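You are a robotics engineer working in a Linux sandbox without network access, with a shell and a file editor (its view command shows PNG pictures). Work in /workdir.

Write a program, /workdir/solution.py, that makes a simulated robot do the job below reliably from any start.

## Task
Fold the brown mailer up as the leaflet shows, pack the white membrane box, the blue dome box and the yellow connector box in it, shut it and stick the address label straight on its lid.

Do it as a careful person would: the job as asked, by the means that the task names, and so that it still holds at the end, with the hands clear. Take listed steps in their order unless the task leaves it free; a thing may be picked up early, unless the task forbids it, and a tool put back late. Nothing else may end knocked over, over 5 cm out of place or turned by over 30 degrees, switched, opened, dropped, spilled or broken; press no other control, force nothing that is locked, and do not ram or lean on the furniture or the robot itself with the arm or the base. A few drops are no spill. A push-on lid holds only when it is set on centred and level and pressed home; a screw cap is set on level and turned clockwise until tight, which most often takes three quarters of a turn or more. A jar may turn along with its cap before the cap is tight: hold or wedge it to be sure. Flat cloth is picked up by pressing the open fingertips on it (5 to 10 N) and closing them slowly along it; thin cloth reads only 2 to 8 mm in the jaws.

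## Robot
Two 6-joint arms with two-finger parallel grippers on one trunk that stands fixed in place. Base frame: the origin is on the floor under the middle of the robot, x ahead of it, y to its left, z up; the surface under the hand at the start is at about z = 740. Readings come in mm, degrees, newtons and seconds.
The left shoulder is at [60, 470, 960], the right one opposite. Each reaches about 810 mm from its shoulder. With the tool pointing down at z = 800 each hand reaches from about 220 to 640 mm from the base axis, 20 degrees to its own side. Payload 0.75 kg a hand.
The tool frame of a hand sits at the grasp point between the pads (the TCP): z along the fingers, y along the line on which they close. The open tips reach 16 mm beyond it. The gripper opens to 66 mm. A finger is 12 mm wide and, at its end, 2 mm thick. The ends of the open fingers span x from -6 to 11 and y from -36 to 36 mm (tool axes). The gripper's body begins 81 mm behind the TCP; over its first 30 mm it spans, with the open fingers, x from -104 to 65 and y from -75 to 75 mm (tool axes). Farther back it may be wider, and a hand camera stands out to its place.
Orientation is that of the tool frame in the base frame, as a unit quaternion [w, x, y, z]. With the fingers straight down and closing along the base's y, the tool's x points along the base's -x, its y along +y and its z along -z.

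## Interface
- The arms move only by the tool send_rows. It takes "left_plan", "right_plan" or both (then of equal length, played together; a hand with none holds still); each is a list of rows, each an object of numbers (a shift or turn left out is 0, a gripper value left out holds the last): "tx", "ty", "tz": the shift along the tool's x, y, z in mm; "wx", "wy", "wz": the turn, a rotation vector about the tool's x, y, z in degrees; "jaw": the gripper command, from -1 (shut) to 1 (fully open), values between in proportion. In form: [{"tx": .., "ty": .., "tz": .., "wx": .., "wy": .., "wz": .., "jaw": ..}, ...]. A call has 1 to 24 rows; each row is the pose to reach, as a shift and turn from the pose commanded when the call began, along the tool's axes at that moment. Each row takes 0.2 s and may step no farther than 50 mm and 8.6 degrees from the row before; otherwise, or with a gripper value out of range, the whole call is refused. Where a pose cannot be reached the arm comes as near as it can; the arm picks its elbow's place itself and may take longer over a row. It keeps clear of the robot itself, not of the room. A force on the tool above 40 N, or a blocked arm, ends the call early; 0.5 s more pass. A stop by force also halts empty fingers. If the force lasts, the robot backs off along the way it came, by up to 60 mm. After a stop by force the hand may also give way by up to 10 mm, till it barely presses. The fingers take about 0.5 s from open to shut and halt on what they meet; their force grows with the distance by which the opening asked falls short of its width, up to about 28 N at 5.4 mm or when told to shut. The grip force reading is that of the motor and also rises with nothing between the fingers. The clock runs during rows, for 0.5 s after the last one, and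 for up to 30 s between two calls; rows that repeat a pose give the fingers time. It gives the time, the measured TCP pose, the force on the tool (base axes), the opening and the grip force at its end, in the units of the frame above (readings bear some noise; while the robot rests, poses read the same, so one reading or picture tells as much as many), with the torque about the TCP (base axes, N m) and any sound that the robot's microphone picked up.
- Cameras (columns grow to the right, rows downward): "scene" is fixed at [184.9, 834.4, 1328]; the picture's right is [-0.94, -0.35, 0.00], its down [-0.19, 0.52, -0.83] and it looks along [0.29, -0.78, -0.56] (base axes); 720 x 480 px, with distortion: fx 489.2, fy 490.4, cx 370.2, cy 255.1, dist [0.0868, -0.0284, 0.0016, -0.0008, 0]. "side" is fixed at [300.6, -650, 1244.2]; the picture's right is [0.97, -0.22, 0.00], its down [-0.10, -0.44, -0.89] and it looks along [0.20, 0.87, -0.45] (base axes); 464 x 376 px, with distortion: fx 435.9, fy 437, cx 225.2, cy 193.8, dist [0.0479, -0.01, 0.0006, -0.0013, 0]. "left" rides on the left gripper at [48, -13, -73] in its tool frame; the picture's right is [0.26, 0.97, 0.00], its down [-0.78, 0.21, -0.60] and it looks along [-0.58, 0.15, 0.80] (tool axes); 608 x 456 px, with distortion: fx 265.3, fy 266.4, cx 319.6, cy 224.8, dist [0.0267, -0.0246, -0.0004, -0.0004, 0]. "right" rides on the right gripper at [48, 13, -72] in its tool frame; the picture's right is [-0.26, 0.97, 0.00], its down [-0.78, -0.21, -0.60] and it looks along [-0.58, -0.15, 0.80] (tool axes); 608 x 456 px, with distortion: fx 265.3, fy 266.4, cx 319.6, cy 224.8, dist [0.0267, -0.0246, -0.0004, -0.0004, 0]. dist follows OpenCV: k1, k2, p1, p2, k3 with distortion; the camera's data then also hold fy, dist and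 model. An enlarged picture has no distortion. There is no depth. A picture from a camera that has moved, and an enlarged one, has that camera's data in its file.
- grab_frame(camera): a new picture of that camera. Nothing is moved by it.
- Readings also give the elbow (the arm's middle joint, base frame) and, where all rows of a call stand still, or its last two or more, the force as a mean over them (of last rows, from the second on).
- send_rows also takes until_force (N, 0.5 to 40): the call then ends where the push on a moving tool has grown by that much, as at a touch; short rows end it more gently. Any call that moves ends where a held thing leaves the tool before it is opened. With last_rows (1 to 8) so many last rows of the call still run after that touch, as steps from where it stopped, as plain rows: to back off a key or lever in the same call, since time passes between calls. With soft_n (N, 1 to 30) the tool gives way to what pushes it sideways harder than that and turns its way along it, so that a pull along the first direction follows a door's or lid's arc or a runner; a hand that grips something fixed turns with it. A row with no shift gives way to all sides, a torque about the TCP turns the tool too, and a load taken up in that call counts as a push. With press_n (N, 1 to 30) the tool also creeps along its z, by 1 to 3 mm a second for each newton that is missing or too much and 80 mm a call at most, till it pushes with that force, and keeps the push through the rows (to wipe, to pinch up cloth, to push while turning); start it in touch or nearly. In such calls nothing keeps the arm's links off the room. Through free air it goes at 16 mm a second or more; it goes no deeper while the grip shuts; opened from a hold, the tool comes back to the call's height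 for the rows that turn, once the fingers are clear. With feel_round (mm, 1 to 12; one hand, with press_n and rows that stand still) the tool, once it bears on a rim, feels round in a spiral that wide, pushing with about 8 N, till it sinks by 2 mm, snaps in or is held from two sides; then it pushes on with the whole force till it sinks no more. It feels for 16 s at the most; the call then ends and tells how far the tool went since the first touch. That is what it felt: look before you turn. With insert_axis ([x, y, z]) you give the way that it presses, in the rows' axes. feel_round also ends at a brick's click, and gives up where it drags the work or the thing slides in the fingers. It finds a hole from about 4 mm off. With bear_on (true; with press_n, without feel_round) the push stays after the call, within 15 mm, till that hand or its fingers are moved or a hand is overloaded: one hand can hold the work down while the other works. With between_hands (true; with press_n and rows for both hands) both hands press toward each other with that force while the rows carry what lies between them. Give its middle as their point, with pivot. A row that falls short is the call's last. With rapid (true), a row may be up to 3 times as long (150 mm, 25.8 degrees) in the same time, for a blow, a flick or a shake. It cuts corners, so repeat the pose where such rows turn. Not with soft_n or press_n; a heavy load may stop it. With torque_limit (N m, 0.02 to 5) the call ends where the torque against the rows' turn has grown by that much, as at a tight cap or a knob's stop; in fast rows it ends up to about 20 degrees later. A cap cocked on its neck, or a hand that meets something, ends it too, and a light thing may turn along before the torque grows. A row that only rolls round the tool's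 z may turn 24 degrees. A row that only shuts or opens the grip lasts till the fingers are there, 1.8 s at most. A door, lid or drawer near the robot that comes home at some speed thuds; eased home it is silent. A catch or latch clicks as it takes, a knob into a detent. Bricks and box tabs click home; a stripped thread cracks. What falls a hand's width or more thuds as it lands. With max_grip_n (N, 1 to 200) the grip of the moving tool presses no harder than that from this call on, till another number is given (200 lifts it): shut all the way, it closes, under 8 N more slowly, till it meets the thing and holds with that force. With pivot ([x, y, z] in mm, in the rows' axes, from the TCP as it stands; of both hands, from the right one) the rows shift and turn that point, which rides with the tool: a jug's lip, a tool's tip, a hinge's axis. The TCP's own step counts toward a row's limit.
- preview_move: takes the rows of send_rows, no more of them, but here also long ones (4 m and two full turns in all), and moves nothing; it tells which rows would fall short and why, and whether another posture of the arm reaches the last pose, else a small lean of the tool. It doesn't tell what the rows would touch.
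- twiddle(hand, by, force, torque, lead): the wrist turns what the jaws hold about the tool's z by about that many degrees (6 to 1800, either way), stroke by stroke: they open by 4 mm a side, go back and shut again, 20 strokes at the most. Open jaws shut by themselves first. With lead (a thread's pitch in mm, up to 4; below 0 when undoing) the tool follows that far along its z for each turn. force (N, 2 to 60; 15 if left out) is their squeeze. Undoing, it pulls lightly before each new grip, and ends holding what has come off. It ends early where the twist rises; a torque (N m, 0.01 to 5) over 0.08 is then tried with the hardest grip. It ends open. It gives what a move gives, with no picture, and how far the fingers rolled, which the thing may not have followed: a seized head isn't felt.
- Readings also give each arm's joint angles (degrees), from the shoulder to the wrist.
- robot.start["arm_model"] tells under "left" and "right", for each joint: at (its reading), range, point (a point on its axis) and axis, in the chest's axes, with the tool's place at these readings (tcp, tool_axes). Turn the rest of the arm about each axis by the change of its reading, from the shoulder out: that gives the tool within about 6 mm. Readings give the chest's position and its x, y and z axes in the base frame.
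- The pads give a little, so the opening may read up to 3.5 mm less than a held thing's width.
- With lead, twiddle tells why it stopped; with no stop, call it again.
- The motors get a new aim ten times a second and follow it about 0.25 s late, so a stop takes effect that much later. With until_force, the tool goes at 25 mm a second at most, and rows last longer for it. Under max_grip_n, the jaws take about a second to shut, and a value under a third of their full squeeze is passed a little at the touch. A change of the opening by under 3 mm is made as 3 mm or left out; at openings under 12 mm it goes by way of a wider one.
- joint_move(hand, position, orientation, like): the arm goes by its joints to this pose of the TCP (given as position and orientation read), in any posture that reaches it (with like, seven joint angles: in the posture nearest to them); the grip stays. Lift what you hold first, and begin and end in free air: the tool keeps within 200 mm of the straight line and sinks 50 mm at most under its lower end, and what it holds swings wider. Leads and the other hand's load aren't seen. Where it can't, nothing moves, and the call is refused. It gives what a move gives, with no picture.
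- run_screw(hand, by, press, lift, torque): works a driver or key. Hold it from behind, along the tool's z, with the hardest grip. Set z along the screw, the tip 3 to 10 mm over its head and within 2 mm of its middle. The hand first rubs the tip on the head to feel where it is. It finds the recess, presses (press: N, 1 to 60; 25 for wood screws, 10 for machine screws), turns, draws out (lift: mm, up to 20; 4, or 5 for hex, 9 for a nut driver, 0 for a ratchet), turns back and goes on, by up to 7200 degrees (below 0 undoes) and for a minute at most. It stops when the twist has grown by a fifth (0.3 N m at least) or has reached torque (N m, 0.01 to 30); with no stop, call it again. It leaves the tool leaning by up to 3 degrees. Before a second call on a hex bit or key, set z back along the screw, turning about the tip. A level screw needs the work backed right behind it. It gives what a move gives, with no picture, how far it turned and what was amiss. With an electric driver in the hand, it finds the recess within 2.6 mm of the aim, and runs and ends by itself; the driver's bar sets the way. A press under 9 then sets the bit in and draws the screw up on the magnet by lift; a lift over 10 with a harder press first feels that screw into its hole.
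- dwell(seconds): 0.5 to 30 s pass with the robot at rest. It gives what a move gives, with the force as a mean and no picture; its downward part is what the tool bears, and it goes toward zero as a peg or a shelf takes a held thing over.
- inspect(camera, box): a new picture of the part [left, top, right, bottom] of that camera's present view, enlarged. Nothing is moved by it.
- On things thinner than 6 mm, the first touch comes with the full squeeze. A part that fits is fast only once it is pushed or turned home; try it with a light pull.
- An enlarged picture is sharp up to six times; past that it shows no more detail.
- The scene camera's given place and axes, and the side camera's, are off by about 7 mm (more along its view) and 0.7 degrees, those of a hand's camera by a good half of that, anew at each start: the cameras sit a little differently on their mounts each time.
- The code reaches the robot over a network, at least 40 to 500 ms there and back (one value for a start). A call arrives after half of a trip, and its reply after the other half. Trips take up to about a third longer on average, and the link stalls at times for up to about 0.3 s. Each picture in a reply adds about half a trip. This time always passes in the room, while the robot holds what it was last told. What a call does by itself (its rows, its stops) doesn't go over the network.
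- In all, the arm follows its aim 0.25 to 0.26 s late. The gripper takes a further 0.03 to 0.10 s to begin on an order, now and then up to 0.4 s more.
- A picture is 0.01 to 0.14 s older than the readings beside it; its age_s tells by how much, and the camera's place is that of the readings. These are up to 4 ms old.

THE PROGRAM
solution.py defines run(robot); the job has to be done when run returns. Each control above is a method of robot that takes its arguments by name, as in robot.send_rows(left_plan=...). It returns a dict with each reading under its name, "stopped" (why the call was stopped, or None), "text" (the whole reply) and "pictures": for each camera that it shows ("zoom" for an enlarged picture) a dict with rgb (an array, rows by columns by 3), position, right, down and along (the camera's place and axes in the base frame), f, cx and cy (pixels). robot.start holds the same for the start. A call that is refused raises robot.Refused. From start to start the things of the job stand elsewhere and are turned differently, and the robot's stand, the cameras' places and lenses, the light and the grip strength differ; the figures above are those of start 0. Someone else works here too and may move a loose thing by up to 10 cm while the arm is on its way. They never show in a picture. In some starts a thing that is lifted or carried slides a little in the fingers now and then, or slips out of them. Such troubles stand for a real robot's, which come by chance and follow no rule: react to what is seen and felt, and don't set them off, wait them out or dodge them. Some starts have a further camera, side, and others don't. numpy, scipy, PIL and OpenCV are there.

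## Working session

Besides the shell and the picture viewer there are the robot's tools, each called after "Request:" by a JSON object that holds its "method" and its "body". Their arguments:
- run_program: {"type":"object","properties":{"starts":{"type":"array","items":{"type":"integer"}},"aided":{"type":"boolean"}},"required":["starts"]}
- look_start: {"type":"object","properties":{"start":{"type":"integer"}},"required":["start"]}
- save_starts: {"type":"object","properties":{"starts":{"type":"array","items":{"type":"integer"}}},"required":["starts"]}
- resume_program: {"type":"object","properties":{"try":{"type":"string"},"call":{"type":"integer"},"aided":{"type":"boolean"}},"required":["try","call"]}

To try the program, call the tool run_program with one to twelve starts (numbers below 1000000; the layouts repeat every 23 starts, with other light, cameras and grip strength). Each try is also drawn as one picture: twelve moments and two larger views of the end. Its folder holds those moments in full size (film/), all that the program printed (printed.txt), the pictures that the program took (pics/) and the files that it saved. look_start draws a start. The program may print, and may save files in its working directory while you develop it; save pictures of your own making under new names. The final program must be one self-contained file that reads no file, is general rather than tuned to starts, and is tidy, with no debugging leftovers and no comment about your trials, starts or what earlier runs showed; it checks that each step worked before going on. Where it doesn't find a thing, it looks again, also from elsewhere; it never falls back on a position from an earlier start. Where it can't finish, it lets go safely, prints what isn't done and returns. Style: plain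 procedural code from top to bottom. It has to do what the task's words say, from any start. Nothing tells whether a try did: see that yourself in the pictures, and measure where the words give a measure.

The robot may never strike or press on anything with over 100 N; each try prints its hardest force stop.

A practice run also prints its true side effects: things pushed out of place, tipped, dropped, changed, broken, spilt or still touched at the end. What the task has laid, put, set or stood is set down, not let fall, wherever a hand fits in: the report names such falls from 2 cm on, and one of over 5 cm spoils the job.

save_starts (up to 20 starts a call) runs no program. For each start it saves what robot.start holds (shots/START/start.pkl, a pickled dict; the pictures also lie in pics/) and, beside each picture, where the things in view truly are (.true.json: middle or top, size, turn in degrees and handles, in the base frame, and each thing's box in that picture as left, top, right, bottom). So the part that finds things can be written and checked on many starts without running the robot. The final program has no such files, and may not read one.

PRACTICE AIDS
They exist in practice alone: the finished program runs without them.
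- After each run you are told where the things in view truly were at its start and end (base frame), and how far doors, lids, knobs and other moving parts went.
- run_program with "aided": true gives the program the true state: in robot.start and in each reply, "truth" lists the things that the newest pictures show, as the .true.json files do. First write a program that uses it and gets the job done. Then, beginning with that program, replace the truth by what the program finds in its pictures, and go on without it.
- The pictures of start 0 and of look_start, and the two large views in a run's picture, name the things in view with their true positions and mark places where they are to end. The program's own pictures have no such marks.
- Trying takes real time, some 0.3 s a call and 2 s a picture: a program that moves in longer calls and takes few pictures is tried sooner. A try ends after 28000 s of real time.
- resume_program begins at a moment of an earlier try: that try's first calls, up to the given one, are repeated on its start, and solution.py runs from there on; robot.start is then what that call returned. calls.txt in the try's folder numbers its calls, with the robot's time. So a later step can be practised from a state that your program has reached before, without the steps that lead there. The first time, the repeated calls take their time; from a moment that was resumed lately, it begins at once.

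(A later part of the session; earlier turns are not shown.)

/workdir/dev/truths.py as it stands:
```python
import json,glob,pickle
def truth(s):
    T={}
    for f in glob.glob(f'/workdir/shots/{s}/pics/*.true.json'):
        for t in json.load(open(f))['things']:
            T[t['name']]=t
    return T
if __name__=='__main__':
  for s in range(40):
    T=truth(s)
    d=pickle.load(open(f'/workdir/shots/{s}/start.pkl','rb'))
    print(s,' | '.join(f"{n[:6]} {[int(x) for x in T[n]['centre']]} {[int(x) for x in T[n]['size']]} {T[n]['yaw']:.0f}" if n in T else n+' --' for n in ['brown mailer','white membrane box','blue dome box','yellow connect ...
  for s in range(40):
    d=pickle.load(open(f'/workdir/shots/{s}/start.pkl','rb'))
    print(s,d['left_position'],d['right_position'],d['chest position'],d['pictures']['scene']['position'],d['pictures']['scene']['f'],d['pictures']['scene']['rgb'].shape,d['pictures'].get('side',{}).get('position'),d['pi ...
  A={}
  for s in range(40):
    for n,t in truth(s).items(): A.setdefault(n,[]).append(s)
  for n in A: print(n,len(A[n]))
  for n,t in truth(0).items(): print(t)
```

```bash
cd /workdir; cat dev/steps.py
```

```text
from lab import *
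def lift(h,x,y,az,r,flip,lean,top=42,N=10,Pz=20,Fi=1):
    d=min(62-r,14); x-=d*cs(az); y-=d*sn(az); w=d+r+4
    A=lambda z,t,w:Q(x,y,z+5*abs(sn(lean)),az,t,w,flip,lean)
    for k in range(3):
        S['quiet']=1
        move(**{h:[A(70,-3,w),A(12,-3,w)]},jaws={h:w},kw={'max_grip_n':N})
        move(**{h:A(2,-3,w)},speed=25)
        play({h:[A(2,-3,w)]*2},push={h:[0,0,-Pz]})
        play({h:[A(2,-3,w-3)]*2},jaws={h:r-12},push={h:V(-Fi*cs(az),-Fi*sn(az),-Pz)})
        S['quiet']=0
        move(**{h:[A(2+2*sn(t),t,d*cs(t)+np.sqrt(r*r-(d*sn(t))**2)) for t in (top/3,top*2/3,top)]},turn=30)
        ok=S['r'][h+'_gripper_width']>r-6 or 'right_grip_force' not in S['r']
        play({h:[A(4,top,w-8),A(9,top,w-8)]},jaws={h:66},push={h:[0,0,0]})
        move(**{h:[A(35,top,66),A(80,0,66)]})
        S['M']=trueM()
        if ok: break
def hold(h,x,y,tilt=45,az=0,H=15,w=50):
    s=SIDE[h]; L=lambda z:P(s*x,y,z,90+s*(90-az),tilt,90+s*(90-az))
    move(**{h:[L(70),L(12)]},jaws={h:w})
    move(**{h:L(5)},speed=20); S['goal'][h]=tip(h); move(**{h:tip(h)},push={h:[0,0,-H]})
    S['M']=trueM()
def unhold(h):
    T=S['goal'][h]; play({h:[pose([0,0,z],np.eye(3))@T for z in (2,8)]},push={h:[0,0,0]})
    move(**{h:pose([0,0,70],np.eye(3))@T})
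class quiet:
    def __enter__(s): S['quiet']=1
    def __exit__(s,*a): S['quiet']=0
from boxmodel import frames
def G(h,panel,ang,x,y,d,flip=-1,off=0,M=None):
    return (S['M'] if M is None else M)@frames(ang)[panel]@at(h,(x,y,off),(cs(d),sn(d),0),(0,0,flip))
def A(h,p,body,jaw,side=0): return S['M']@at(h,p,body,jaw,side)
def up(T,z): return pose([0,0,z],np.eye(3))@T
def back(T,d): return T@pose([0,0,-d],np.eye(3))
def press(h,T,H=18,w=0):
    with quiet():
        move(**{h:[up(T,70),up(T,8)]},jaws={h:w},kw={'max_grip_n':200})
        move(**{h:T},speed=20); S['goal'][h]=tip(h)
    move(**{h:tip(h)},push={h:[0,0,-H]})
def look(w=200,z=30):
    for c in ('scene','side'):
        if c in S['cams']: zoom(c,W(0,20,z),w)
    a=angles()
    if a: log('   seen',a)
def shift(name,x,y,yaw,h='left'):
    t=thing(name); c=t['centre']; s=(t['yaw']+90)%180-90; T=pose([c[0],c[1],744],down(s)); U=pose([x,y,744.5],down(yaw))
    with quiet():
        move(**{h:[up(T,70),up(T,25)]},jaws={h:66},kw={'max_grip_n':15}); move(**{h:T},speed=50)
    play({h:[T]*5},jaws={h:t['size'][1]-12})
    move(**{h:[up(T,50),up(U,50),up(U,10),U]},speed=150)
    with quiet():
        play({h:[U]*2},jaws={h:66}); move(**{h:up(U,90)})
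def ear(h,wall,a,t=0,e0=0):
    s=1 if wall=='back' else -1; n=h+' '+wall+' ear'; U=lambda p,k=0:A(h,p,(.82+k*(.14 if h=="left" else -.25),.05-.44*k,1),sph(160+30*min(k,1),90)) if s>0 else A(h,p,(.15,-.05-.2*k,1),(1,0,0))
    def E(e):
        F=frames({wall:a,'right '+wall+' ear':e})['right '+wall+' ear']
        return U((F@[122,s*(61+np.clip(e,0,100)*.1),-7,1])[:3],np.interp(e,[0,80,110,168],[0,1,1,1.3])),1.3*V(*(F[:3,2]*[SIDE[h],1,1]))
    y=s*(62+44*sn(-e0))
    with quiet():
        move(**{h:[U((150,y,80)),U((135,y,22)),E(e0-8)[0]]},jaws={h:0},speed=120)
        move(**{h:[E(e)[0] for e in range(e0,61,20)]},push={h:E(60)[1]},speed=60)
    move(**{h:[E(e)[0] for e in (80,100,120,149+19*s)]},push={h:E(130)[1]},speed=60); S['ang'][n]=85
    if t: dwell(t)
    move(**{h:[E(110)[0],up(E(95)[0],45)]},push={h:[0,0,0]})
def fork(h,O,N,y=-8,lean=-.24):
    d=np.subtract(O,N); w=np.hypot(*d)
    return A(h,((O[0]+N[0])/2,y,(O[1]+N[1])/2),(-d[1]/w,lean,d[0]/w),(d[0],0,d[1])),w

def I(h,a,b,c,s,off=0):
    return S['M']@frames({h+' outer':a,h+' top':b,h+' inner':c})[h+' inner']@at(h,(149+s,-8,off),(1,-.2,0),(0,0,-1))
def flap(h,top=97):
    ang=S['ang']; T=A(h,(203,-8,4),(.2,-.2,1),(1,0,0),33)
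    with quiet():
        move(**{h:[up(T,60),T]},jaws={h:66},kw={'max_grip_n':200})
    move(**{h:I(h,0,0,82,10)},jaws={h:0},speed=18)
    move(**{h:[I(h,a,0,c,12) for a,c in ((20,65),(45,42),(70,18),(86,0))]},speed=50,push={h:V(-1.5*SIDE[h],0,0)}); ang[h+' outer']=86; ang[h+' inner']=0
    with quiet():
        move(**{h:I(h,76,0,0,12,-34)},jaws={h:50},push={h:[0,0,0]},speed=60)
        move(**{h:I(h,76,0,0,-9.5,-34)},speed=50)
        move(**{h:[I(h,76,0,0,-9.5,-10),I(h,80,0,0,-9.5)]},jaws={h:14},speed=40,push={h:V(-SIDE[h],0,0)})
    play({h:[I(h,80,0,0,-9.5)]*3},jaws={h:0})
    move(**{h:[I(h,a,b,0,s-6.8) for a,b,s in ((72,15,-3),(60,30,-2),(40,56,0))]},speed=50,push={h:V(2*SIDE[h],0,-2)})
    move(**{h:[I(h,a,b,0,s-6.8) for a,b,s in ((25,74,1),(12,88,2),(4,top,3))]},speed=50,push={h:V(0,0,-3)}); dwell(3)
    move(**{h:[I(h,a,b,0,-4) for a,b in ((30,68),(55,42),(86,12))]},speed=70,push={h:V(-1.5*SIDE[h],0,0)}); dwell(2)
    with quiet():
        move(**{h:[I(h,70,22,0,-4),I(h,48,40,0,-4)]},push={h:[0,0,0]},speed=80); ang.update({h+' outer':48,h+' top':40})
        move(**{h:I(h,48,40,0,2,3)},jaws={h:40},speed=20)
    move(**{h:I(h,48,40,0,70,3)})
def roll(h):
    T,w=fork(h,(148,52),(138,55),0,-.08)
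    F=fork(h,(183,52),(173,55),0,-.08)[0]; move(**{h:[up(F,55),F,T]},jaws={h:w},speed=100)
    for O,N,k in (((148,32),(102,53),0),((118,36),(72,58),0),((96,38),(58,54),.2),((96,35),(63,46),.6),((96,33),(70,38),1),((96,33),(77,35),1)):
        T,w=fork(h,O,N,-8*k,-.08-.16*k); move(**{h:T},jaws={h:w},push={h:V(-SIDE[h],0,0)},speed=30,turn=25)
def seat(h):
    Z=lambda z,w=10:fork(h,(95,z),(95-w,z))[0]
    move(**{h:Z(19,27)},jaws={h:27},speed=25)
    play({h:[Z(20,22),Z(22,17),Z(24,13),Z(25),Z(26)]},jaws={h:9},push={h:[0,0,0]})
    play({h:[Z(26)]*3},jaws={h:0})
    play({h:[Z(z) for z in (26,24,22)]},jaws={h:0},push={h:[0,0,-24]})
    play({h:[Z(z) for z in (20,18,16)]},jaws={h:0},push={h:[0,0,-28]})
    T=tip(h); play({h:[T]*2},jaws={h:0},push={h:[0,0,0]}); move(**{h:T},jaws={h:40})
def nudge(h):
    U=lambda p:A(h,p,(.4,-.2,1),(1,0,0))
    K=lambda a,r,o=7:U((65,48.5+r*cs(a)+o*sn(a),1.5+r*sn(a)-o*cs(a)))
    with quiet():
        move(**{h:[U((130,0,215)),U((120,115,215)),U((65,115,205)),K(70,170)]},jaws={h:0})
    move(**{h:[K(a,172) for a in (78,85,91)]},speed=120)
    with quiet(): move(**{h:[U((65,70,215)),U((150,0,215))]})
TRAY={'front':89,'back':89,**{h+' '+n:90 for h in HANDS for n in ('outer','top','inner','front ear','back ear')}}
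def clamp(h,y=-28,H=15):
    T=A(h,(90,y,36),(0,-.35,1),(1,0,0))
    with quiet():
        move(**{h:[up(T,70),T]},jaws={h:36},speed=120,kw={'max_grip_n':200})
        play({h:[T]*3},jaws={h:0})
    play({h:[T]*2},push={h:[0,0,-H]}); relook()
def unclamp(h):
    T=S['goal'][h]
    with quiet():
        play({h:[T]},push={h:[0,0,0]}); play({h:[T]*2},jaws={h:36}); move(**{h:up(T,80)})
def on(h,panel,ang,p,body,jaw=(0,0,1)):
    return S['M']@frames({'back':89,**ang})[panel]@at(h,p,body,jaw)
def wing(h):
    n=h+' wing'; K=lambda e:on(h,n,{n:e},(107,155,0),(.27,1,0))
    with quiet():
        swing(**{h:back(K(0),50)},jaws={h:36}); move(**{h:K(0)},speed=100); play({h:[K(0)]*3},jaws={h:0})
    move(**{h:[K(e) for e in (25,50,75,105)]}); dwell(2)
    with quiet():
        move(**{h:[K(80),K(58)]}); play({h:[K(58)]*2},jaws={h:24})
    move(**{h:back(K(58),45)}); S['ang'][n]=58
    C=lambda x,d,b=12:(on(h,'lid',{},(x,156,(d-b)/2),(1,1,0)),d+b)
    with quiet():
        T,w=C(125,23); swing(**{h:back(T,30)},jaws={h:w}); move(**{h:T})
    S['ang'][n]=95
    for a in ((85,23),(68,21),(60,14,8)): T,w=C(*a); move(**{h:T},jaws={h:w},speed=40,push={h:V(-SIDE[h],0,0)})
    T,w=C(60,5,2); play({h:[T]*4},jaws={h:4},push={h:[0,0,0]})
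    T,w=C(70,23); move(**{h:T},jaws={h:w},speed=30); move(**{h:back(C(110,23)[0],30)})
def tuck(h):
    K=lambda l,t,s=14:on(h,'tuck',{'lid':l,'tuck':t},(40,191+s,0),(.2,1,0)); ang=S['ang']
    with quiet():
        move(**{h:[up(S['goal'][h],90),K(0,0,65)]},jaws={h:44}); move(**{h:K(0,0)},speed=100)
        play({h:[K(0,0)]*3},jaws={h:0})
    for part in (((-14,25),(-30,50)),((-48,80),(-66,110))): ang['lid'],ang['tuck']=part[-1]; move(**{h:[K(*a) for a in part]},turn=40,speed=60,push={h:V(0,1.5,-2)})
    dwell(4); ang.update(lid=-35,tuck=60)
    with quiet():
        move(**{h:[K(-50,85),K(-36,60)]},push={h:[0,0,0]}); play({h:[K(-36,60)]*2},jaws={h:30})
    move(**{h:K(-36,60,70)})
def shut(h,g):
    def C(y,d,b=18,l=-35,n=0): return on(h,'lid',{'lid':l},(35,y,d),(.2,1,n))@pose([0,-SIDE[h]*(d+b)/2,0],np.eye(3)),d+b
    ang=S['ang']
    with quiet():
        T,w=C(228,8,28,n=.55); move(**{h:[back(T,25),T]},jaws={h:w})
    ang['tuck']=105
    for a,n in (((211,20),.45),((194,25),.3),((176,22),.1),((167,14,10),0)): T,w=C(*a,n=n); move(**{h:T},jaws={h:w},speed=40,push={h:V(0,-1,-2)})
    for l in (-20,0): T,w=ridge(h,l,140); ang['lid']=l; move(left=T,jaws={h:w},speed=40,push={h:[0,0,-4]})
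    unclamp(g); move(**{g:A(g,(190,-40,150),(0,-.35,1),(1,0,0))})
    for ls in ((15,30),(45,58),(66,74)): ang['lid']=ls[-1]; move(left=[ridge(h,l,140)[0] for l in ls],speed=40,turn=35,push={h:[0,0,-2]})
    def K(l,t,w): return A(h,(frames({'back':90,'lid':l})['lid']@[30,163,-1.5,1])[:3],(.1,-sn(t),cs(t)),(0,-1,0),-w/2)
    for l,t,w in ((75,20,30),(77,8,36),(82,0,36),(87,0,36),(91,0,36)): ang['lid']=l; move(left=K(l,t,w),jaws={h:w},speed=30,turn=30)
    play({h:[K(91,0,36)]*3},push={h:[0,0,-18]}); dwell(3)
    unhold(h); ang['tuck']=90
def down_lid(h):
    def K(l,t,w): return A(h,(frames({'back':90,'lid':l})['lid']@[22,172,-1.5,1])[:3],(.1,-sn(t),cs(t)),(0,-1,0),-w/2)
    with quiet(): move(**{h:[up(S['goal'][h],30),up(K(30,0,26),40)]},jaws={h:26})
    for l,t in ((30,0),(42,6),(55,12),(63,15),(70,15),(78,6),(85,0),(91,0)): S['ang']['lid']=l; move(**{h:K(l,t,26)},speed=50,push={h:[0,0,-2*(l>30)]})
    play({h:[K(91,0,26)]*3},push={h:[0,0,-15]}); dwell(3)
    unhold(h)
def ridge(h,l,t,s2=23,x=33,k=.2):
    s1=np.interp(l,[-30,40],[14,27])
    F=frames({'back':90,'lid':l,'tuck':t}); a=(F['lid']@[x,191-s1,-1.5,1])[:3]; b=(F['tuck']@[x,191+s2,-1.5,1])[:3]; d=unit(b-a)
    return A(h,(a+b)/2,(k,d[2],-d[1]),d),np.linalg.norm(b-a)
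def lab():
    t=thing('address label')
    if t: log('   label',np.round((np.linalg.inv(S['M'])@[*t['centre'],1])[:3],1),t['centre'],t['yaw'],t['tilt'],t['size'],t['foot_top_z'])
def nip(L,e=22,az=-22,d=0): return L@at('right',V0(27,-12,0)+d*sph(az,90),sph(az,90-e),(0,0,1))
def V0(*a): return np.array(a,float)
EDGE={'right inner':(149,-20,0,46,-1,0),'left inner':(-149,20,180,46,1,0),'front':(-30,-48.5,-90,49,-1,0),'tuck':(-25,191,90,41.6,1,0)}
def astride(n,d,z,t,w):
    x,y,az,r,s,k=EDGE[n]
    return S['M']@pose([x,y,0],rot('z',az))@at('right',(-d,0,z+5*abs(k)),(-sn(t),k,cs(t)),(s*cs(t),0,s*sn(t)),-s*w/2)
def real(): return 'right_grip_force' in S['r']
def relook():
    if real() and thing('brown mailer'): S['M']=trueM()
NAMES={'left inner':'left inner wall','right inner':'right inner wall','front':'front wall','tuck':'tuck flap'}
def prise(n,h='left',top=42):
    r=EDGE[n][3]; d=min(62-r,14); K=lambda z,t,w,s=0:astride(n,d+s,z,t,w); inward=-V(cs(EDGE[n][2]),sn(EDGE[n][2]),0); a=0
    for k in range(5):
        t0=-2.5 if a<5 else 0
        with quiet():
            move(**{h:[K(70,t0,66),K(10,t0,66)]},jaws={h:66},kw={'max_grip_n':17 if n in ('front','tuck') else 12},turn=100)
            play({h:[K(z,t0,66) for z in (7,4,3.5)]}); play({h:[K(3.5,t0,66)]},push={h:[0,0,-18]})
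        play({h:[K(3.5,t0,65),K(3.5,t0,64)]},jaws={h:r-4-a/2})
        move(**{h:[K(3.5+2*sn(t),t,d*cs(t)+np.sqrt(r*r-(d*sn(t))**2)-a/5,t/10) for t in (top/3,top*2/3,top)]},turn=42,push={h:2*inward+[0,0,-25]})
        w=S['r'][h+'_gripper_width']
        with quiet(): play({h:[K(z,top,w+(66-w)*f,4) for z,f in ((5,.4),(6,.7),(7,.9),(10,1))]},jaws={h:66},push={h:[0,0,0]})
        move(**{h:[K(35,top,66),K(70,0,66)]}); relook()
        a=[t['now'] for t in S['r']['truth'] if NAMES[n].split(' wall')[0].split(' flap')[0] in t['name'] and 'ear' not in t['name']] or [a+20*(w>r-8 or a>0)]; a=a[0] if real() else 40
        if a>29: S['ang'][n]=a; break
def take(n,h='left'):
    K=lambda z,t,w:astride(n,10,z,t,w)
    with quiet():
        move(**{h:[K(70,-3,64),K(12,-3,64)]},jaws={h:64},kw={'max_grip_n':12},turn=100); move(**{h:K(3,0,64)},speed=25); play({h:[K(3,0,64)]*2},push={h:[0,0,-18]})
    move(**{h:[K(3,3,40),K(3,3,16)]},jaws={h:16},speed=10)
    move(**{h:astride(n,0,6,0,0)},jaws={h:0},push={h:[0,0,-2]},speed=8,kw={'max_grip_n':200}); S['ang'][n]=88
def twist():
    h,g=HANDS; ang=S['ang']
    take('front'); F=lambda a:astride('front',0,6,a-90,0)
    S['M']=pose([358,200,740],rot('z',-90)); move(left=F(90)); move(left=F(128),turn=40); dwell(1)
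    with quiet(): move(left=F(72),turn=60,push={h:[0,0,0]}); play({h:[F(72)]*2},jaws={h:30})
    move(left=back(F(72),75)); ang['front']=65; relook()
def grab():
    take('tuck')
    S['M']=pose([350,135,740],rot('z',-90)); move(left=astride('tuck',0,6,0,0),speed=120); relook()
def walls():
    h,g=HANDS; ang=S['ang']
    def K(a): return S['M']@frames({'back':a,'tuck':np.interp(a,[0,90,150],[90,8,-8])})['tuck']@at(h,(25,195,0),(0,1,0),(0,0,1))
    U=lambda p:A(g,p,(.4,-.31,1),(-1,-.08,0)); swing(right=U((150,-25,130))); press(g,U((76,-26,3)),18)
    for part in ((10,25),(40,55,70),(85,100),(110,117)): a=part[-1]; ang.update(back=a,tuck=max(90-a,0)); move(left=[K(a) for a in part],speed=70,push={h:V(0,-2*sn(a),2*cs(a)-2)})
    with quiet():
        play({h:[K(117)],g:[up(S['goal'][g],z) for z in (2,8)]},push={h:V(0,0,-3),g:[0,0,0]}); move(right=[U((140,-30,50)),U((200,-25,110))])
    M0=S['M']; N=lambda a,l,t:S['M']@frames({'back':a,'lid':l,'tuck':t})['tuck']@at(h,(25,195,0),(0,1,0),(0,0,1))
    ang['back']=135; S['M']=mix(M0,pose([418,100,740],rot("z",-90)),.4); move(left=[K(128),K(135)],speed=70,push={h:[0,0,-3]})
    ang.update(back=138,lid=26,tuck=-20); S['M']=pose([418,100,740],rot('z',-90)); move(left=[N(135,10,-10),N(138,26,-20)],speed=70)
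    relook()
    B=lambda a,l:A(g,(frames({'back':a,'lid':l})['lid']@[25,108,-3,1])[:3],(.5,0,1),(-1,0,0))
    with quiet():
        swing(right=A(g,(150,40,130),(.42,0,1),(-1,0,0))); move(right=[up(B(138,26),60),up(B(138,26),8)])
    for a,l,f in ((141,22,12),(146,17,20),(150,12,21),(152,10,19),(152,10,16)):
        ang.update(back=a,lid=l); T=B(a,l)
        if a>141: T[2,3]=max(T[2,3],tip(g)[2,3]-3.5)
        play({g:[mix(S['goal'][g],T,u) for u in (.3,.6,.8,1,1)],h:[N(a,l,144-a-l)]},push={g:V(0,-f/10,-f),h:[0,0,0]})
    dwell(2); ang.update(back=137,lid=0,tuck=0)
    with quiet():
        move(right=[B(150,0),B(138,0),up(B(138,0),10)],left=[N(150,0,-10),N(140,0,-8),N(135,0,-6)],speed=40,push={g:[0,0,0],h:[0,0,-1]}); move(right=[up(B(135,0),60),A(g,(200,30,130),(.42,0,1),(-1,0,0))])
    ang['back']=92; move(left=[K(a) for a in (120,108,96)],speed=100,push={h:[0,0,0]})
    with quiet(): play({h:[K(96)]*2},jaws={h:40})
    move(left=back(K(96),60)); relook()
EDGE['left front']=(-55,-48.5,-90,49,1,-.25); EDGE['right front']=(45,-48.5,-90,49,-1,.25)
def steady(g):
    n=g+' front'; F=lambda z:astride(n,0,z,-8,0)
    if g=='left':
        with quiet(): move(left=A(g,(120,-40,240),(.1,-.1,1),(0,-1,0))); swing(left=astride(n,10,150,-3,64),jaws={g:64})
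        take(n); S['ang']['front']=88; S['M']=pose([364,132,740],rot("z",-90)); move(left=F(6),speed=100)
    else:
        with quiet(): swing(right=F(150),jaws={g:40}); move(right=[F(70),F(6)],speed=120); play({g:[F(6)]*3},jaws={g:0})
        let_go('left'); move(left=A('left',(170,-60,150),(.2,-.1,1),(0,1,0))); S['M']=pose([380,40,740],rot('z',-79)); move(right=F(6),speed=100)
    move(**{g:F(5)},push={g:[0,0,-15]}); relook()
def upright(g,t=3):
    T=S['goal'][g]; move(**{g:pose(T[:3,3],astride(g+' front',0,5,t,0)[:3,:3])}); relook()
def let_go(g):
    T=S['goal'][g]
    with quiet():
        play({g:[T]},push={g:[0,0,0]}); play({g:[up(T,4),up(T,8)]},jaws={g:30})
    move(**{g:up(T,110)})
PIVOT=pose([0,37,0],np.eye(3))
def lean(h,p):
    for k in np.arange(0,.7,.05):
        T=pose([0,0,0],rot('z',-90))@at('right',(0,0,0),rot('z',90)@(k*unit((SHOULDER[h]-p)*[1,1,0])+[0,-.15*SIDE[h],1]),(-1,0,0)); T[:3,3]=p
        if np.linalg.norm(p-216*T[:3,2]-SHOULDER[h])<520: break
    return T
def drag(M):
    P0,P1=S['M']@PIVOT,M@PIVOT; turn=np.clip(rv(P0[:3,:3].T@P1[:3,:3])[2],-70,70)
    H={h:[lean(h,mix(P0,P1,f)[:3,3]+rot('z',turn*(f-.5))@[0,-92*SIDE[h],3]) for f in np.linspace(0,1,7)] for h in HANDS}
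    with quiet():
        move(**{h:[up(H[h][0],90),up(H[h][0],8)] for h in HANDS},jaws={h:0 for h in HANDS},kw={'max_grip_n':200})
        move(**{h:H[h][0] for h in HANDS},speed=15,push={h:[0,0,-9] for h in HANDS})
    move(**H,speed=70); S['M']=M
    with quiet(): play({h:[up(H[h][-1],z) for z in (2,8)] for h in HANDS},push={h:[0,0,0] for h in HANDS})
    move(**{h:up(H[h][-1],90) for h in HANDS}); relook()
def carry(n,M,h='left'):
    take(n); M0=S['M']; H=np.linalg.inv(M0@PIVOT)@S['goal'][h]
    move(left=[mix(M0@PIVOT,M@PIVOT,f)@H for f in np.linspace(0,1,9)[1:]],speed=120,push={h:[0,0,0]}); S['M']=M
    F=lambda a:astride(n,0,6,a-90,0)
    with quiet(): move(left=F(58)); play({h:[up(F(58),3),up(F(58),8)]},jaws={h:30})
    move(left=back(F(58),80)); S['ang'][n]=52; relook()
def haul(p,h='left'):
    a=(S['M']@PIVOT)[:3,3]; o=70*unit((SHOULDER[h]-a)*[1,1,0])+[0,0,3]
    H=[lean(h,a+(np.array(p)-a)*f+o) for f in np.linspace(0,1,5)]
    press(h,H[0],14); move(**{h:H},speed=100,push={h:3.5*unit(p-a)+[0,0,-14]}); unhold(h); relook()
def need(n,lo,hi=200):
    a=[t['now'] for t in S['r']['truth'] if t['name'].endswith(n)]
    if real() and a and not lo<a[0]<hi: look(130); raise RuntimeError(n)
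def slide(name,p,h='left'):
    a=np.array([*thing(name)['centre'][:2],756]); p=np.array([*p,756.])
    H=[lean(h,a+(p-a)*f) for f in np.linspace(0,1,5)]
    with quiet(): swing(**{h:up(H[0],200)})
    press(h,H[0],8); move(**{h:H},speed=80,push={h:3*unit(p-a)+[0,0,-8]}); unhold(h); log(thing(name))
def pack(name,x,z,jaw,h='left'):
    t=thing(name); c=t['centre']; w=t['size'][1]; s=(t['yaw']+150)%180-150; T=pose([c[0],c[1],744],down(s)); U=A(h,(-x,4,z+4.5),(0,0,1),jaw)
    with quiet():
        swing(**{h:up(T,100)},jaws={h:66}); move(**{h:up(T,25)},kw={'max_grip_n':15}); move(**{h:T},speed=50)
    play({h:[T]*5},jaws={h:w-12})
    move(**{h:up(T,80)}); swing(**{h:A(h,(200,-10,90),(0,0,1),jaw)}); move(**{h:[A(h,(-x,-10,85),(0,0,1),jaw),up(U,55)]},speed=150); move(**{h:U},speed=50)
    with quiet():
        play({h:[U]*3},jaws={h:min(w+10,66)})
    move(**{h:[up(U,55),A(h,(-x,-10,85),(0,0,1),jaw),A(h,(200,-10,90),(0,0,1),jaw)]},speed=120); relook()
    t=thing(name)
    if t: log(name,(np.linalg.inv(S['M'])@[*t['centre'],1])[:3],t['yaw'],t['tilt'])
def bring(g,x,y):
    M=pose([x,y,740],rot('z',-90)); T=M@np.linalg.inv(S['M'])@S['goal'][g]
    with quiet(): play({g:[S['goal'][g]]},push={g:[0,0,0]}); move(**{g:T},speed=80); S['M']=M
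    play({g:[T]},push={g:[0,0,-15]}); relook()
```

```bash
cd /workdir; cat dev/lab.py; cat dev/arm.py; cat dev/last.sh; cat dev/v1.py
```

```text
import arm,pickle,time
from arm import *
from util import proj
np.set_printoptions(suppress=True,precision=1,linewidth=220,floatmode='fixed')
OUT=open('out.txt','w'); KEEP=open('states.pkl','wb')
def log(*a): print(*a,file=OUT,flush=True)
def thing(n): 
    for t in S['r']['truth']:
        if t['name']==n: return t
def trueM():
    m=thing('brown mailer'); return pose([*m['centre'][:2],740],rot('z',m['yaw']))
def angles():
    A={''.join(w[0] for w in t['name'].split()[2:]):t['now'] for t in S['r']['truth'] if 'now' in t}; old=S.setdefault('seen',{})
    new={k:v for k,v in A.items() if abs(v-old.get(k,0))>1.2}; old.update(new)
    return ' '.join(sorted('%s=%.0f'%kv for kv in new.items()))
def lowtip(h,T=None):
    T=tip(h) if T is None else T; y=T[:3,1]; w=S['r'][h+'_gripper_width']/2
    return T[:3,3]-np.sign(y[2])*y*w*(abs(y[2])>.2)
def state(tag=''):
    import traceback
    r=S['r']; m=thing('brown mailer'); I=np.linalg.inv(S['M']); ln=[f.lineno for f in traceback.extract_stack() if 'solution' in f.filename]
    extra=[f'{k}: {str(v)[:90]}' for k,v in r.items() if not k.startswith(('left_','right_','chest','left joints','right joints','stops so')) and k not in('t','text','pictures','truth','arm_model') and v]
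    f=lambda v:','.join('%.0f'%x for x in v)
    ms=m and f([*m['centre'],m['yaw'],m['tilt']])
    if not S.get('quiet') or extra: log('%.1f'%r['t'],ln[-1] if ln else '',tag,*[f"{h[0]}{','.join(S.get('fmt','%.0f')%x for x in (I@[*lowtip(h),1])[:3])} e{f((I@tip(h))[:3,3]-(I@S['goal'][h])[:3,3])} w{r[h+'_gripper_width']:.0f}/{r.get(h+'_grip_force',0):.0f} F{f(r.get(h+'_contact_force',[0])[-3*(abs(np.array(r.get(h+'_contact_force',[0]))).max()>6) or -1:])}" for h in S.get('moved',HANDS)],ms if ms!=S.get('ms') else '',angles(),*extra)
    if not S.get('quiet'): S['ms']=ms
    pickle.dump((r['t'],{k:v for k,v in S.items() if k not in('robot','r','cams')}),KEEP); KEEP.flush()
def zoom(cam,X,w):
    p=S['cams'][cam]; u=proj(p,X); H,W=p['rgb'].shape[:2]; k=w*p['f']/np.linalg.norm(X-p['position'])
    r=S['robot'].inspect(camera=cam,box=[max(0,int(u[0]-k)),max(0,int(u[1]-k*H/W)),min(W,int(u[0]+k)),min(H,int(u[1]+k*H/W))])
    S['r']['truth']=r['truth']
def W(x,y,z): return (S['M']@[x,y,z,1])[:3]
def P(x,y,z,spin=0,tilt=0,az=0,fy=0):
    R=S['M'][:3,:3]@down(spin,tilt,az); return pose(W(x,y,z)-fy*R[:,1],R)
OFFS={12:{'left':[0.23,-0.21,0.01,-0.18,0.48,3.49],'right':[1.44,0.20,-0.29,-2.36,-1.22,-2.68]}}
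def begin(robot,s):
    S['robot']=robot;S['r']=robot.start;S['cams']=pickle.load(open(f'/workdir/shots/{s}/start.pkl','rb'))['pictures']
    S['off']={h:np.array(v) for h,v in OFFS[s].items()}; S['M']=trueM()
    S['ang']={}
    for h in HANDS: jump(h,tip(h))
    arm.hook=state
def V(x,y,z): return S['M'][:3,:3]@[x,y,z]
def cs(a): return np.cos(np.radians(a))
def sn(a): return np.sin(np.radians(a))
def Q(x,y,z,az,tilt,w=66,flip=1,lean=0):
    "jaws in the plane of the lean; place of the lower finger's inner tip edge"
    R=S['M'][:3,:3]@down(az+90*flip,tilt,az)@rot('y',-lean); return pose(W(x,y,z)-flip*w/2*R[:,1],R)
def dwell(t):
    S['r']=S['robot'].dwell(seconds=t); state('dwell')
def hzoom(h,box=(100,120,540,450)):
    S['robot'].inspect(camera=h,box=list(box))
def resume(robot,run):
    S['robot']=robot;S['r']=robot.start;S['cams']=pickle.load(open(f'/workdir/shots/{run.split("start")[1]}/start.pkl','rb'))['pictures']
    f=open(f'/workdir/runs/{run}/states.pkl','rb'); A=[]
    while f.peek(1): A.append(pickle.load(f))
    t,st=min(A,key=lambda a:abs(a[0]-robot.start['t'])); S.update(st); S['quiet']=0; log('resumed',t,robot.start['t']); arm.hook=state
def safe(f):
    def run(robot):
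        try: f(robot)
        except Exception as e:
            import traceback; log('EXC',traceback.format_exc().split('\n')[-4:][0] if not isinstance(e,RuntimeError) else '',repr(e)[:300])
    return run
import re
from kin import *
HANDS=('left','right')
TIP=pose([4,0,16.5],np.eye(3)); UNTIP=np.linalg.inv(TIP)
DRAG=np.array([.12,.75,.52,.25,.3,.15])
S={'off':{h:np.zeros(6) for h in HANDS},'cmd':{},'goal':{},'way':{h:np.zeros(6) for h in HANDS},'bias':{h:np.zeros(6) for h in HANDS},'sounds':[],'push':{h:np.zeros(3) for h in HANDS}}
LEAD=np.zeros(6)
STIFF=np.array([62,231,244,89,124,20])
def sag(q):
    u,f=np.sin(np.radians(q[1]+UA)),np.sin(np.radians(q[1]+q[2]))
    return np.array([0,.75*u+.55*f,.6*f,0,0,0]+np.degrees(lever('left',q)[:,2]*[0,0,0,-3,-3,0]/STIFF))
WRIST=pose([0,0,-199.8],np.eye(3))
def lever(h,q,P=TIP):
    p=(fk(h,q)@P)[:3,3]
    return np.array([(fk(h,q+d)@P)[:3,3]-p for d in np.eye(6)*.01])/np.radians(10)
def tip(h):
    q=joints(S['r'],h); F=fk(h,q)
    T=fk(h,q+S['off'][h]); T[:3,3]+=np.array(S['r'][h+'_position'])-F[:3,3]
    return T@TIP
def jump(h,T):
    C=fk(h,ik(h,T@UNTIP)-S['off'][h]-sag(ik(h,T@UNTIP)))
    S['r']=S['robot'].joint_move(hand=h,position=list(C[:3,3]),orientation=quat(C[:3,:3]))
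    S['cmd'][h]=C; S['goal'][h]=T
def span(A,B,speed,turn):
    return max(np.linalg.norm(B[:3,3]-A[:3,3])/speed,np.linalg.norm(rv(A[:3,:3].T@B[:3,:3]))/turn)
def play(paths,jaws={},push={},**kw):
    n=max(len(p) for p in paths.values()); cmds={}
    bears={h:np.linalg.norm(push.get(h,S['push'][h]))>5 for h in paths}; rest=any(bears.values())
    for h,path in paths.items():
        path=path+[path[-1]]*(n+rest+1-len(path)); Q=[joints(S['r'],h)]; cmds[h]=[]; way=S['way'][h]
        F0=S['push'][h]; F1=S['push'][h]=np.array(push.get(h,F0),float)
        for T in path: Q.append(ik(h,T@UNTIP,Q[-1])-S['off'][h])
        if np.linalg.norm(F0)>5: Q[0]=ik(h,S['goal'][h]@UNTIP,Q[0])-S['off'][h]
        for k in range(n+rest):
            q=Q[k+1]; way=np.clip(way*(not bears[h])+(q-Q[k])/.12,-1,1); F=F0+(F1-F0)*min((k+1)/n,1)
            cmds[h].append(fk(h,q+LEAD*(Q[k+2]-q)*min(abs(q[4])/20,1)-sag(q)+DRAG*way+np.degrees(lever(h,q)@F/STIFF)))
        S['way'][h]=way; S['goal'][h]=path[-1]
    was={h:S['r'][h+'_gripper_width'] for h in HANDS}
    for i in range(0,n+rest,24):
        plans={}; far=False
        for h in cmds:
            part=cmds[h][i:i+24]
            plans[h+'_plan']=[row(S['cmd'][h],C,np.interp(i+k+1,[0,n],[was[h],jaws[h]])/33-1 if h in jaws else None) for k,C in enumerate(part)]
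            far|=max(span(A,B,49,8.5) for A,B in zip([S['cmd'][h]]+part,part))>1
            S['cmd'][h]=part[-1]
        S['r']=S['robot'].send_rows(**plans,**kw,**({'rapid':True} if far else {}))
        S['moved']=list(cmds); hook()
        if S['r']['stopped'] and 'held thing' in S['r']['stopped']:
            k=int(re.search(r'row (\d+)',S['r']['stopped']).group(1))
            for h in HANDS: q=joints(S['r'],h); S['cmd'][h]=fk(h,q-sag(q))
            return play({**{h:[S['goal'][h]] for h in HANDS},**{h:p[min(i+k-1,len(p)-1):] for h,p in paths.items()}},jaws,push)
        if S['r']['stopped'] or any('out of reach' in k for k in S['r']): raise RuntimeError('stop')
def hook(): pass
def move(speed=200,turn=60,jaws={},push={},kw={},**goals):
    goals={h:[S['goal'][h]]+(list(g) if isinstance(g,list) else [g]) for h,g in goals.items()}
    times={h:np.cumsum([0]+[span(A,B,speed,turn)+1e-6 for A,B in zip(g,g[1:])]) for h,g in goals.items()}
    n=int(np.ceil(max(t[-1] for t in times.values())/.2)); paths={}
    for h,g in goals.items():
        at=np.interp(np.arange(1,n+1)/n*times[h][-1],times[h],np.arange(len(g)))
        paths[h]=[mix(g[min(int(a),len(g)-2)],g[min(int(a),len(g)-2)+1],a-min(int(a),len(g)-2)) for a in at]
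    play(paths,jaws,push,**kw)
def swing(jaws={},**goals):
    ends={h:(ik(h,S['goal'][h]@UNTIP,joints(S['r'],h)),ik(h,T@UNTIP)) for h,T in goals.items()}
    move(**{h:[fk(h,a+(b-a)*f)@TIP for f in np.linspace(0,1,13)[1:]] for h,(a,b) in ends.items()},jaws=jaws,speed=250,turn=100)
d=$(ls -d /workdir/runs/*/ | tail -1); cd $d; awk 'NR==FNR{if($4!="inspect"&&$4!="grab_frame")c[$2]=$1;next}{if($1 in c)$1="#"c[$1];print}' calls.txt out.txt | tail -n ${1:-100} | cut -c1-220
f=$(ls pics/*.png 2>/dev/null| grep -v 000_ | tail -${4:-12}); [ -n "$f" ] && python3 /workdir/dev/sheet.py /workdir/tmp/a.png ${2:-3} ${3:-450} $f
import sys,pickle,time; sys.path[:0]=['/workdir','/workdir/dev']
from main import *
import truths
np.set_printoptions(suppress=True,precision=1,linewidth=200)
class R:
    def __init__(s,r): s.start=r
    def grab_frame(s,camera): return s.start
def draw(view,f=None,name=MAILER):
    im=np.clip(np.exp(view['log'])-10,0,255)[:,:,::-1].astype(np.uint8).copy(); im[view['hidden']>0,0]+=70
    if f:
        for v in f:
            for e in v[2]: cv2.circle(im,tuple(np.int32(e*16)),20,(0,0,255),-1,cv2.LINE_AA,4)
    return im
if __name__=='__main__':
  ims=[]
  for s in range(23):
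    d=pickle.load(open(f'/workdir/shots/{s}/start.pkl','rb')); begin(R(d)); m=truths.truth(s)['brown mailer']; o=[]
    for h in HANDS:
        t=time.time(); v=snap(h); balance(v); f=blank_in(v); D=inv(flat(*m['centre'][:2],m['yaw']))@f['pose']
        o.append(f"{np.exp(S['grey'][h]).round()} {D[:3,3].round()} {turn_of(D)} {f['hits']} {f['share']:.2f}"); ims.append(draw(v,f['pairs']))
    print(s,*o,'%.2fs'%(time.time()-t),sep=' | ')
  cv2.imwrite('/workdir/tmp/a.png',np.vstack([np.hstack(ims[i:i+2]) for i in (0,10)]))
```

```bash
cd /workdir; for r in 088 089 093 097 098 070 071; do echo "## $r"; cat runs/${r}_start12/solution.py; done; cat dev/truths.py; cat dev/boxmodel.py | head -40
```

```text
## 088
import sys
sys.path.insert(0,'/workdir/dev')
from steps import *
@safe
def run(robot):
    begin(robot,12); T={n:thing(n) for n in ('white membrane box','blue dome box')}
    shift('white membrane box',490,430,90); S['r']['truth'].append(T['blue dome box']); shift('blue dome box',580,420,0)
    haul([382,150,740])
    if not real(): S['M']=pose([345,150,740],rot('z',-90))
    prise('left inner'); carry('left inner',pose([345,195,740],rot('z',-90)))
    for n in ('right inner','front'): prise(n)
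    twist(); prise('tuck'); grab(); walls(); look()
## 089
import sys
sys.path.insert(0,'/workdir/dev')
from steps import *
@safe
def run(robot):
    resume(robot,'088_start12'); relook()
    prise('front')
    twist(); prise('tuck'); grab(); walls(); look()
## 093
import sys
sys.path.insert(0,'/workdir/dev')
from steps import *
@safe
def run(robot):
    resume(robot,'089_start12'); relook()
    walls(); h='right'; g='left'
    steady(g)
    ear(h,'back',88,2,-30); relook()
    ear(h,'front',88,2,0); relook(); look()
    move(**{h:A(h,(190,-8,110),(.4,-.1,1),(-1,0,0))}); swing(**{h:A(h,(200,-8,110),(.2,-.2,1),(1,0,0),33)})
    flap(h); relook()
    nudge(h); relook(); roll(h); seat(h); move(right=up(tip(h),100)); look(130)
## 097
import sys
sys.path.insert(0,'/workdir/dev')
from steps import *
@safe
def run(robot):
    resume(robot,'095_start12'); relook()
    for h,g in (HANDS[::-1],HANDS):
        if h=='left':
            steady(g); swing(left=A(h,(210,-20,150),(.8,0,1),(-1,0,0)))
        ear(h,'back',86,2.5,-40); relook()
        with quiet(): move(**{h:A(h,(170,-20,110),(.7,0,1),(-1,0,0))}); swing(**{h:A(h,(170,-45,110),(.1,-.1,1),(1,0,0))})
        ear(h,'front',82,2.5,0); relook(); need(h+' front ear',62); need(h+' back ear',62)
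        with quiet(): flap(h); relook()
    nudge(h); upright(g,1)
    for h,g in (HANDS,HANDS[::-1]):
        roll(h); seat(h); move(**{h:up(tip(h),80)}); S['ang'].update({h+' '+n:90 for n in ('outer','top','inner')}); need(h+' outer wall',84)
        if h=='left': let_go(g); relook(); swing(right=A(g,(170,-20,150),(.2,-.1,1),(1,0,0))); clamp(h,-20); bring(h,366,103)
    S['ang']=dict(TRAY)
    swing(right=A('right',(150,0,170),(.2,0,1),(0,-1,0))); wing('right'); unclamp('left'); relook(); h,g=HANDS
    with quiet(): swing(**{g:A(g,(110,-40,130),(0,-.35,1),(1,0,0)),h:A(h,(150,0,170),(.2,0,1),(0,-1,0))})
    clamp(g); bring(g,368,60); wing(h); move(left=up(S['goal'][h],40)); bring(g,364,110); tuck(h); unclamp(g); move(right=A(g,(220,-40,150),(0,-.35,1),(1,0,0))); relook(); look(150)
    slide('yellow connector box',(540,260))
    pack('blue dome box',-24,3,(1,0,0)); pack('yellow connector box',26,3,(1,0,0)); pack('white membrane box',0,19,(0,-1,0)); look(150)
    move(left=A(h,(150,0,230),(.2,0,1),(0,-1,0))); clamp(g); shut(h,g); relook(); look(150)
## 098
import sys
sys.path.insert(0,'/workdir/dev')
from steps import *
@safe
def run(robot):
    resume(robot,'097_start12'); relook(); h,g=HANDS; S['ang'].update({'right wing':90,'left wing':90})
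    pack('blue dome box',-24,3,(1,0,0)); pack('yellow connector box',26,3,(1,0,0)); pack('white membrane box',0,19,(0,-1,0)); look(150)
    move(left=A(h,(150,0,230),(.2,0,1),(0,-1,0))); clamp(g); shut(h,g); relook(); look(150)
## 070
import sys
sys.path.insert(0,'/workdir/dev')
from steps import *
@safe
def run(robot):
    resume(robot,'069_start12'); S['M']=trueM(); ang=S['ang']; ang['tuck']=90
    L=pose([299,-358,815.3],rot('z',-80))
    jump('right',up(S['goal']['right'],40))
    swing(left=A('left',(90,0,150),(.3,0,1),(-1,0,0)),right=up(nip(L,50,d=25),110),jaws={'right':24,'left':0})
    move(right=[up(nip(L,d=35),30),nip(L,d=35)]); hzoom('right',(0,0,608,456))
    move(right=nip(L),speed=40); zoom('scene',L[:3,3],70)
    play({'right':[nip(L)]*4},jaws={'right':0}); zoom('scene',L[:3,3],70); lab()
    move(right=nip(L@pose([-3,-4,15],np.eye(3))),speed=20); zoom('scene',L[:3,3],70); lab()
    move(right=nip(L@pose([-10,-15,55],np.eye(3))),speed=30); zoom('scene',L[:3,3]+[0,0,30],70); lab(); hzoom('right',(0,0,608,456))
## 071
import sys
sys.path.insert(0,'/workdir/dev')
from steps import *
@safe
def run(robot):
    resume(robot,'070_start12')
    N=lambda x,z,d=0:nip(S['M']@pose([22+x,0,52+z],np.eye(3)),d=d); see=lambda:(zoom('scene',W(25,0,55),75),lab())
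    move(right=[up(S['goal']['right'],30),N(-7,110),N(-7,45)]); see()
    move(right=[N(-7,32),N(-3,20),N(0,5)],speed=20); see()
    U=lambda x,y:A('left',(-22-x,y,52),(0,0,1),(-1,0,0))
    press('left',U(-18,0),7,20); lab()
    move(right=N(0,9),jaws={'right':12},speed=10); see()
    move(right=N(0,9,25),speed=20); see()
    move(right=N(0,60,90)); unhold('left'); see()
    for y in (0,14,-14):
        with quiet():
            press('left',U(0,y),7,0); T=S['goal']['left']; play({'left':[T]*8},jaws={'left':66}); unhold('left')
    see()
import json,glob,pickle
def truth(s):
    T={}
    for f in glob.glob(f'/workdir/shots/{s}/pics/*.true.json'):
        for t in json.load(open(f))['things']:
            T[t['name']]=t
    return T
if __name__=='__main__':
  for s in range(40):
    T=truth(s)
    d=pickle.load(open(f'/workdir/shots/{s}/start.pkl','rb'))
    print(s,' | '.join(f"{n[:6]} {[int(x) for x in T[n]['centre']]} {[int(x) for x in T[n]['size']]} {T[n]['yaw']:.0f}" if n in T else n+' --' for n in ['brown mailer','white membrane box','blue dome box','yellow connector box','address label']))
  for s in range(40):
    d=pickle.load(open(f'/workdir/shots/{s}/start.pkl','rb'))
    print(s,d['left_position'],d['right_position'],d['chest position'],d['pictures']['scene']['position'],d['pictures']['scene']['f'],d['pictures']['scene']['rgb'].shape,d['pictures'].get('side',{}).get('position'),d['pictures']['left']['f'])
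  A={}
  for s in range(40):
    for n,t in truth(s).items(): A.setdefault(n,[]).append(s)
  for n in A: print(n,len(A[n]))
  for n,t in truth(0).items(): print(t)
from kin import *
def mirror(P): return [(-x,y) for x,y in P[::-1]]
def both(P): return P+mirror(P)
PANELS={'base':(None,None,None,both([(93.2,-48.5),(93.2,48.5)])),
 'front':('base',(0,-48.5),(-1,0),both([(89.8,-97.5),(89.8,-48.5)])),
 'back':('base',(0,48.5),(1,0),both([(89.8,48.5),(89.8,97.5)])),
 'lid':('back',(0,97.5),(1,0),both([(82,97.5),(82,191)])),
 'tuck':('lid',(0,191),(1,0),both([(77,191),(77,211),(76,217),(72,225),(64,231),(57,232.6)]))}
for n,(par,x,P) in {'front ear':('front',89.8,[(89.8,-95.5),(108.5,-94.5),(133.5,-79.5),(133.5,-55.5),(130,-51),(89.8,-51)]),
 'back ear':('back',89.8,[(89.8,51),(130,51),(133.5,55.5),(133.5,78.5),(108.5,94),(89.8,95)]),
 'wing':('lid',82,[(82,100),(88,101),(94,104),(103,112),(113,126),(121,139.5),(121,169.5),(82,183.5)]),
 'outer':('base',93.2,[(93.2,-49.7),(142.2,-49.7),(142.2,49.7),(93.2,49.7)]),
 'top':('outer',142.2,[(142.2,-45.7),(149,-45.7),(149,45.7),(142.2,45.7)]),
 'inner':('top',149,[(149,-45.7),(195,-42.7),(195,42.7),(149,45.7)])}.items():
    for h,s in SIDE.items():
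        PANELS[h+' '+n]=(par if par in PANELS else h+' '+par,(s*x,0),(0,-s),P if s>0 else mirror(P))
def frames(ang):
    F={'base':pose([0,0,1.5],np.eye(3))}
    for n,(par,p,a,_) in PANELS.items():
        if par:
            R=rot([*a,0],ang.get(n,0)); p=np.array([*p,0.]); F[n]=F[par]@pose(p-R@p,R)
    return F
```

```bash
cd /workdir; python3 - <<'P'
import sys; sys.path.insert(0,'dev')
import truths,pickle
for n,t in truths.truth(12).items(): print(n,t.get('centre'),t.get('size'),t.get('yaw'),[k for k in t if k not in('name','centre','size','yaw')])
for s in range(23):
    T=truths.truth(s); d=pickle.load(open(f'/workdir/shots/{s}/start.pkl','rb'))
    print(s,' | '.join(f"{[int(x) for x in T[n]['centre'][:2]]} {T[n]['yaw']:.0f}" if n in T else '--' for n in ['brown mailer','white membrane box','blue dome box','yellow connector box','address label']),[int(x) for x in d['left_position']],[int(x) for x in d['right_position']])
P
```

```text
brown mailer [395.0, 18.0, 741.0] [186.0, 97.0, 3.0] -88.0 ['tilt', 'foot_top_z', 'box']
white membrane box [310.0, 208.0, 748.0] [100.0, 56.0, 16.0] -102.0 ['tilt', 'foot_top_z', 'box']
brown mailer inside None [142.0, 70.0] -88.0 ['top']
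blue dome box [494.0, 276.0, 748.0] [62.0, 36.0, 16.0] -14.0 ['tilt', 'foot_top_z', 'box']
yellow connector box [623.0, 177.0, 748.0] [56.0, 30.0, 16.0] -95.0 ['tilt', 'foot_top_z', 'box']
address label [299.0, -358.0, 815.0] [76.0, 44.0, 0.0] -80.0 ['tilt', 'foot_top_z']
brown mailer right front ear [328.0, -95.0, 741.0] None None ['handles', 'moves', 'axis', 'pivot', 'now', 'shut_open']
brown mailer right outer wall [400.0, -100.0, 741.0] None None ['moves', 'axis', 'pivot', 'now', 'shut_open', 'box']
brown mailer right wall top [401.0, -128.0, 741.0] None None ['moves', 'axis', 'pivot', 'now', 'shut_open', 'box']
brown mailer right inner wall [402.0, -155.0, 741.0] None None ['handles', 'moves', 'axis', 'pivot', 'now', 'shut_open', 'box']
brown mailer front wall [322.0, 15.0, 741.0] None None ['moves', 'axis', 'pivot', 'now', 'shut_open', 'box']
brown mailer right back ear [471.0, -90.0, 741.0] None None ['handles', 'moves', 'axis', 'pivot', 'now', 'shut_open', 'box']
brown mailer back wall [468.0, 21.0, 741.0] None None ['moves', 'axis', 'pivot', 'now', 'shut_open', 'box']
brown mailer left inner wall [388.0, 191.0, 741.0] None None ['handles', 'moves', 'axis', 'pivot', 'now', 'shut_open', 'box']
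brown mailer left wall top [389.0, 164.0, 741.0] None None ['moves', 'axis', 'pivot', 'now', 'shut_open', 'box']
brown mailer right lid wing [544.0, -76.0, 741.0] None None ['handles', 'moves', 'axis', 'pivot', 'now', 'shut_open', 'box']
0 [393, 148] -76 | [458, 446] -32 | [581, 359] 99 | [654, 327] 177 | [510, -199] -97 [389, 330, 1064] [288, 5, 1034]
1 [379, -66] -96 | [553, 195] 167 | [330, 232] 34 | [567, 102] -62 | [534, -313] -93 [385, 157, 980] [371, -188, 994]
2 [341, -102] -82 | [430, 299] 58 | [376, 180] -138 | [440, 86] 51 | [448, -313] -84 [319, 151, 1046] [403, -221, 974]
3 [324, 47] -99 | [503, 283] 157 | [519, 430] -121 | [434, 376] -102 | [513, -253] -101 [321, 313, 1060] [287, 2, 947]
4 [382, 11] -66 | [633, 263] 50 | [294, 272] -74 | [500, 274] 67 | [296, -261] -85 [409, 339, 976] [349, -43, 1014]
5 [359, 18] -29 | [436, 323] -113 | [332, 265] -175 | [590, 255] -39 | [427, -260] -81 [352, 224, 1073] [285, -36, 1045]
6 [505, -50] 130 | [349, 314] 61 | [346, 199] 46 | [452, 206] 11 | [396, -384] -73 [362, 208, 1003] [338, -99, 1000]
7 [404, -86] -70 | [642, 214] 91 | [410, 156] 128 | [365, 283] 138 | [298, -356] -114 [369, 193, 1010] [334, -111, 1001]
8 [360, 105] -113 | [523, 272] 93 | [382, 392] 98 | [231, 252] -128 | [423, -205] -67 [299, 342, 1079] [285, -34, 1039]
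9 [452, -23] 65 | [603, 128] 100 | [431, 232] -153 | [329, 284] 141 | [377, -387] -103 [309, 172, 1070] [384, -159, 982]
10 [407, -28] -122 | [457, 358] -105 | [618, 72] -87 | [386, 196] 92 | [361, -313] -105 [351, 224, 1071] [326, -131, 993]
11 [421, 10] -59 | [360, 336] -84 | [440, 219] 169 | [545, 272] 69 | [586, -211] -129 [444, 300, 975] [337, -100, 1003]
12 [395, 18] -88 | [310, 208] -102 | [494, 276] -14 | [623, 177] -95 | [299, -358] -80 [401, 269, 1055] [341, -86, 1007]
13 [330, 114] -83 | [567, 364] -159 | [367, 352] 9 | [479, 491] 135 | [389, -201] -102 [390, 436, 1061] [286, 18, 947]
14 [382, 21] -98 | [571, 288] 22 | [337, 240] 162 | [430, 267] 77 | [390, -335] -106 [368, 194, 974] [284, -44, 1057]
15 [420, 46] -19 | [610, 255] -54 | [304, 238] -105 | [470, 370] 154 | [297, -247] -121 [404, 306, 1034] [288, -16, 1056]
16 [459, 50] 101 | [535, 269] 148 | [443, 331] 90 | [342, 227] -81 | [404, -292] -110 [425, 305, 1000] [345, -66, 1001]
17 [436, 117] 69 | [462, 342] -164 | [291, 375] -80 | [291, -107] -51 | [431, -264] -127 [427, 319, 1008] [340, -88, 1014]
18 [399, -23] -111 | [474, 304] 34 | [606, 303] -61 | [591, 102] -124 | [392, -356] -75 [446, 279, 1004] [338, -97, 1031]
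19 [349, -29] -79 | [643, 263] -21 | [531, 245] -61 | [395, 218] 145 | [434, -215] -87 [371, 189, 984] [280, -63, 1030]
20 [457, 0] 56 | [482, 308] -120 | [343, 379] -104 | [640, 222] -173 | [359, -267] -77 [396, 251, 1044] [281, -61, 1073]
21 [410, -32] 33 | [438, 266] 80 | [361, 384] -18 | [604, 254] 141 | [307, -271] -107 [445, 261, 989] [339, -93, 1004]
22 [410, 43] -104 | [599, 172] -39 | [551, 281] 0 | [419, 321] -159 | [585, -258] -83 [394, 222, 994] [349, -42, 1013]
```

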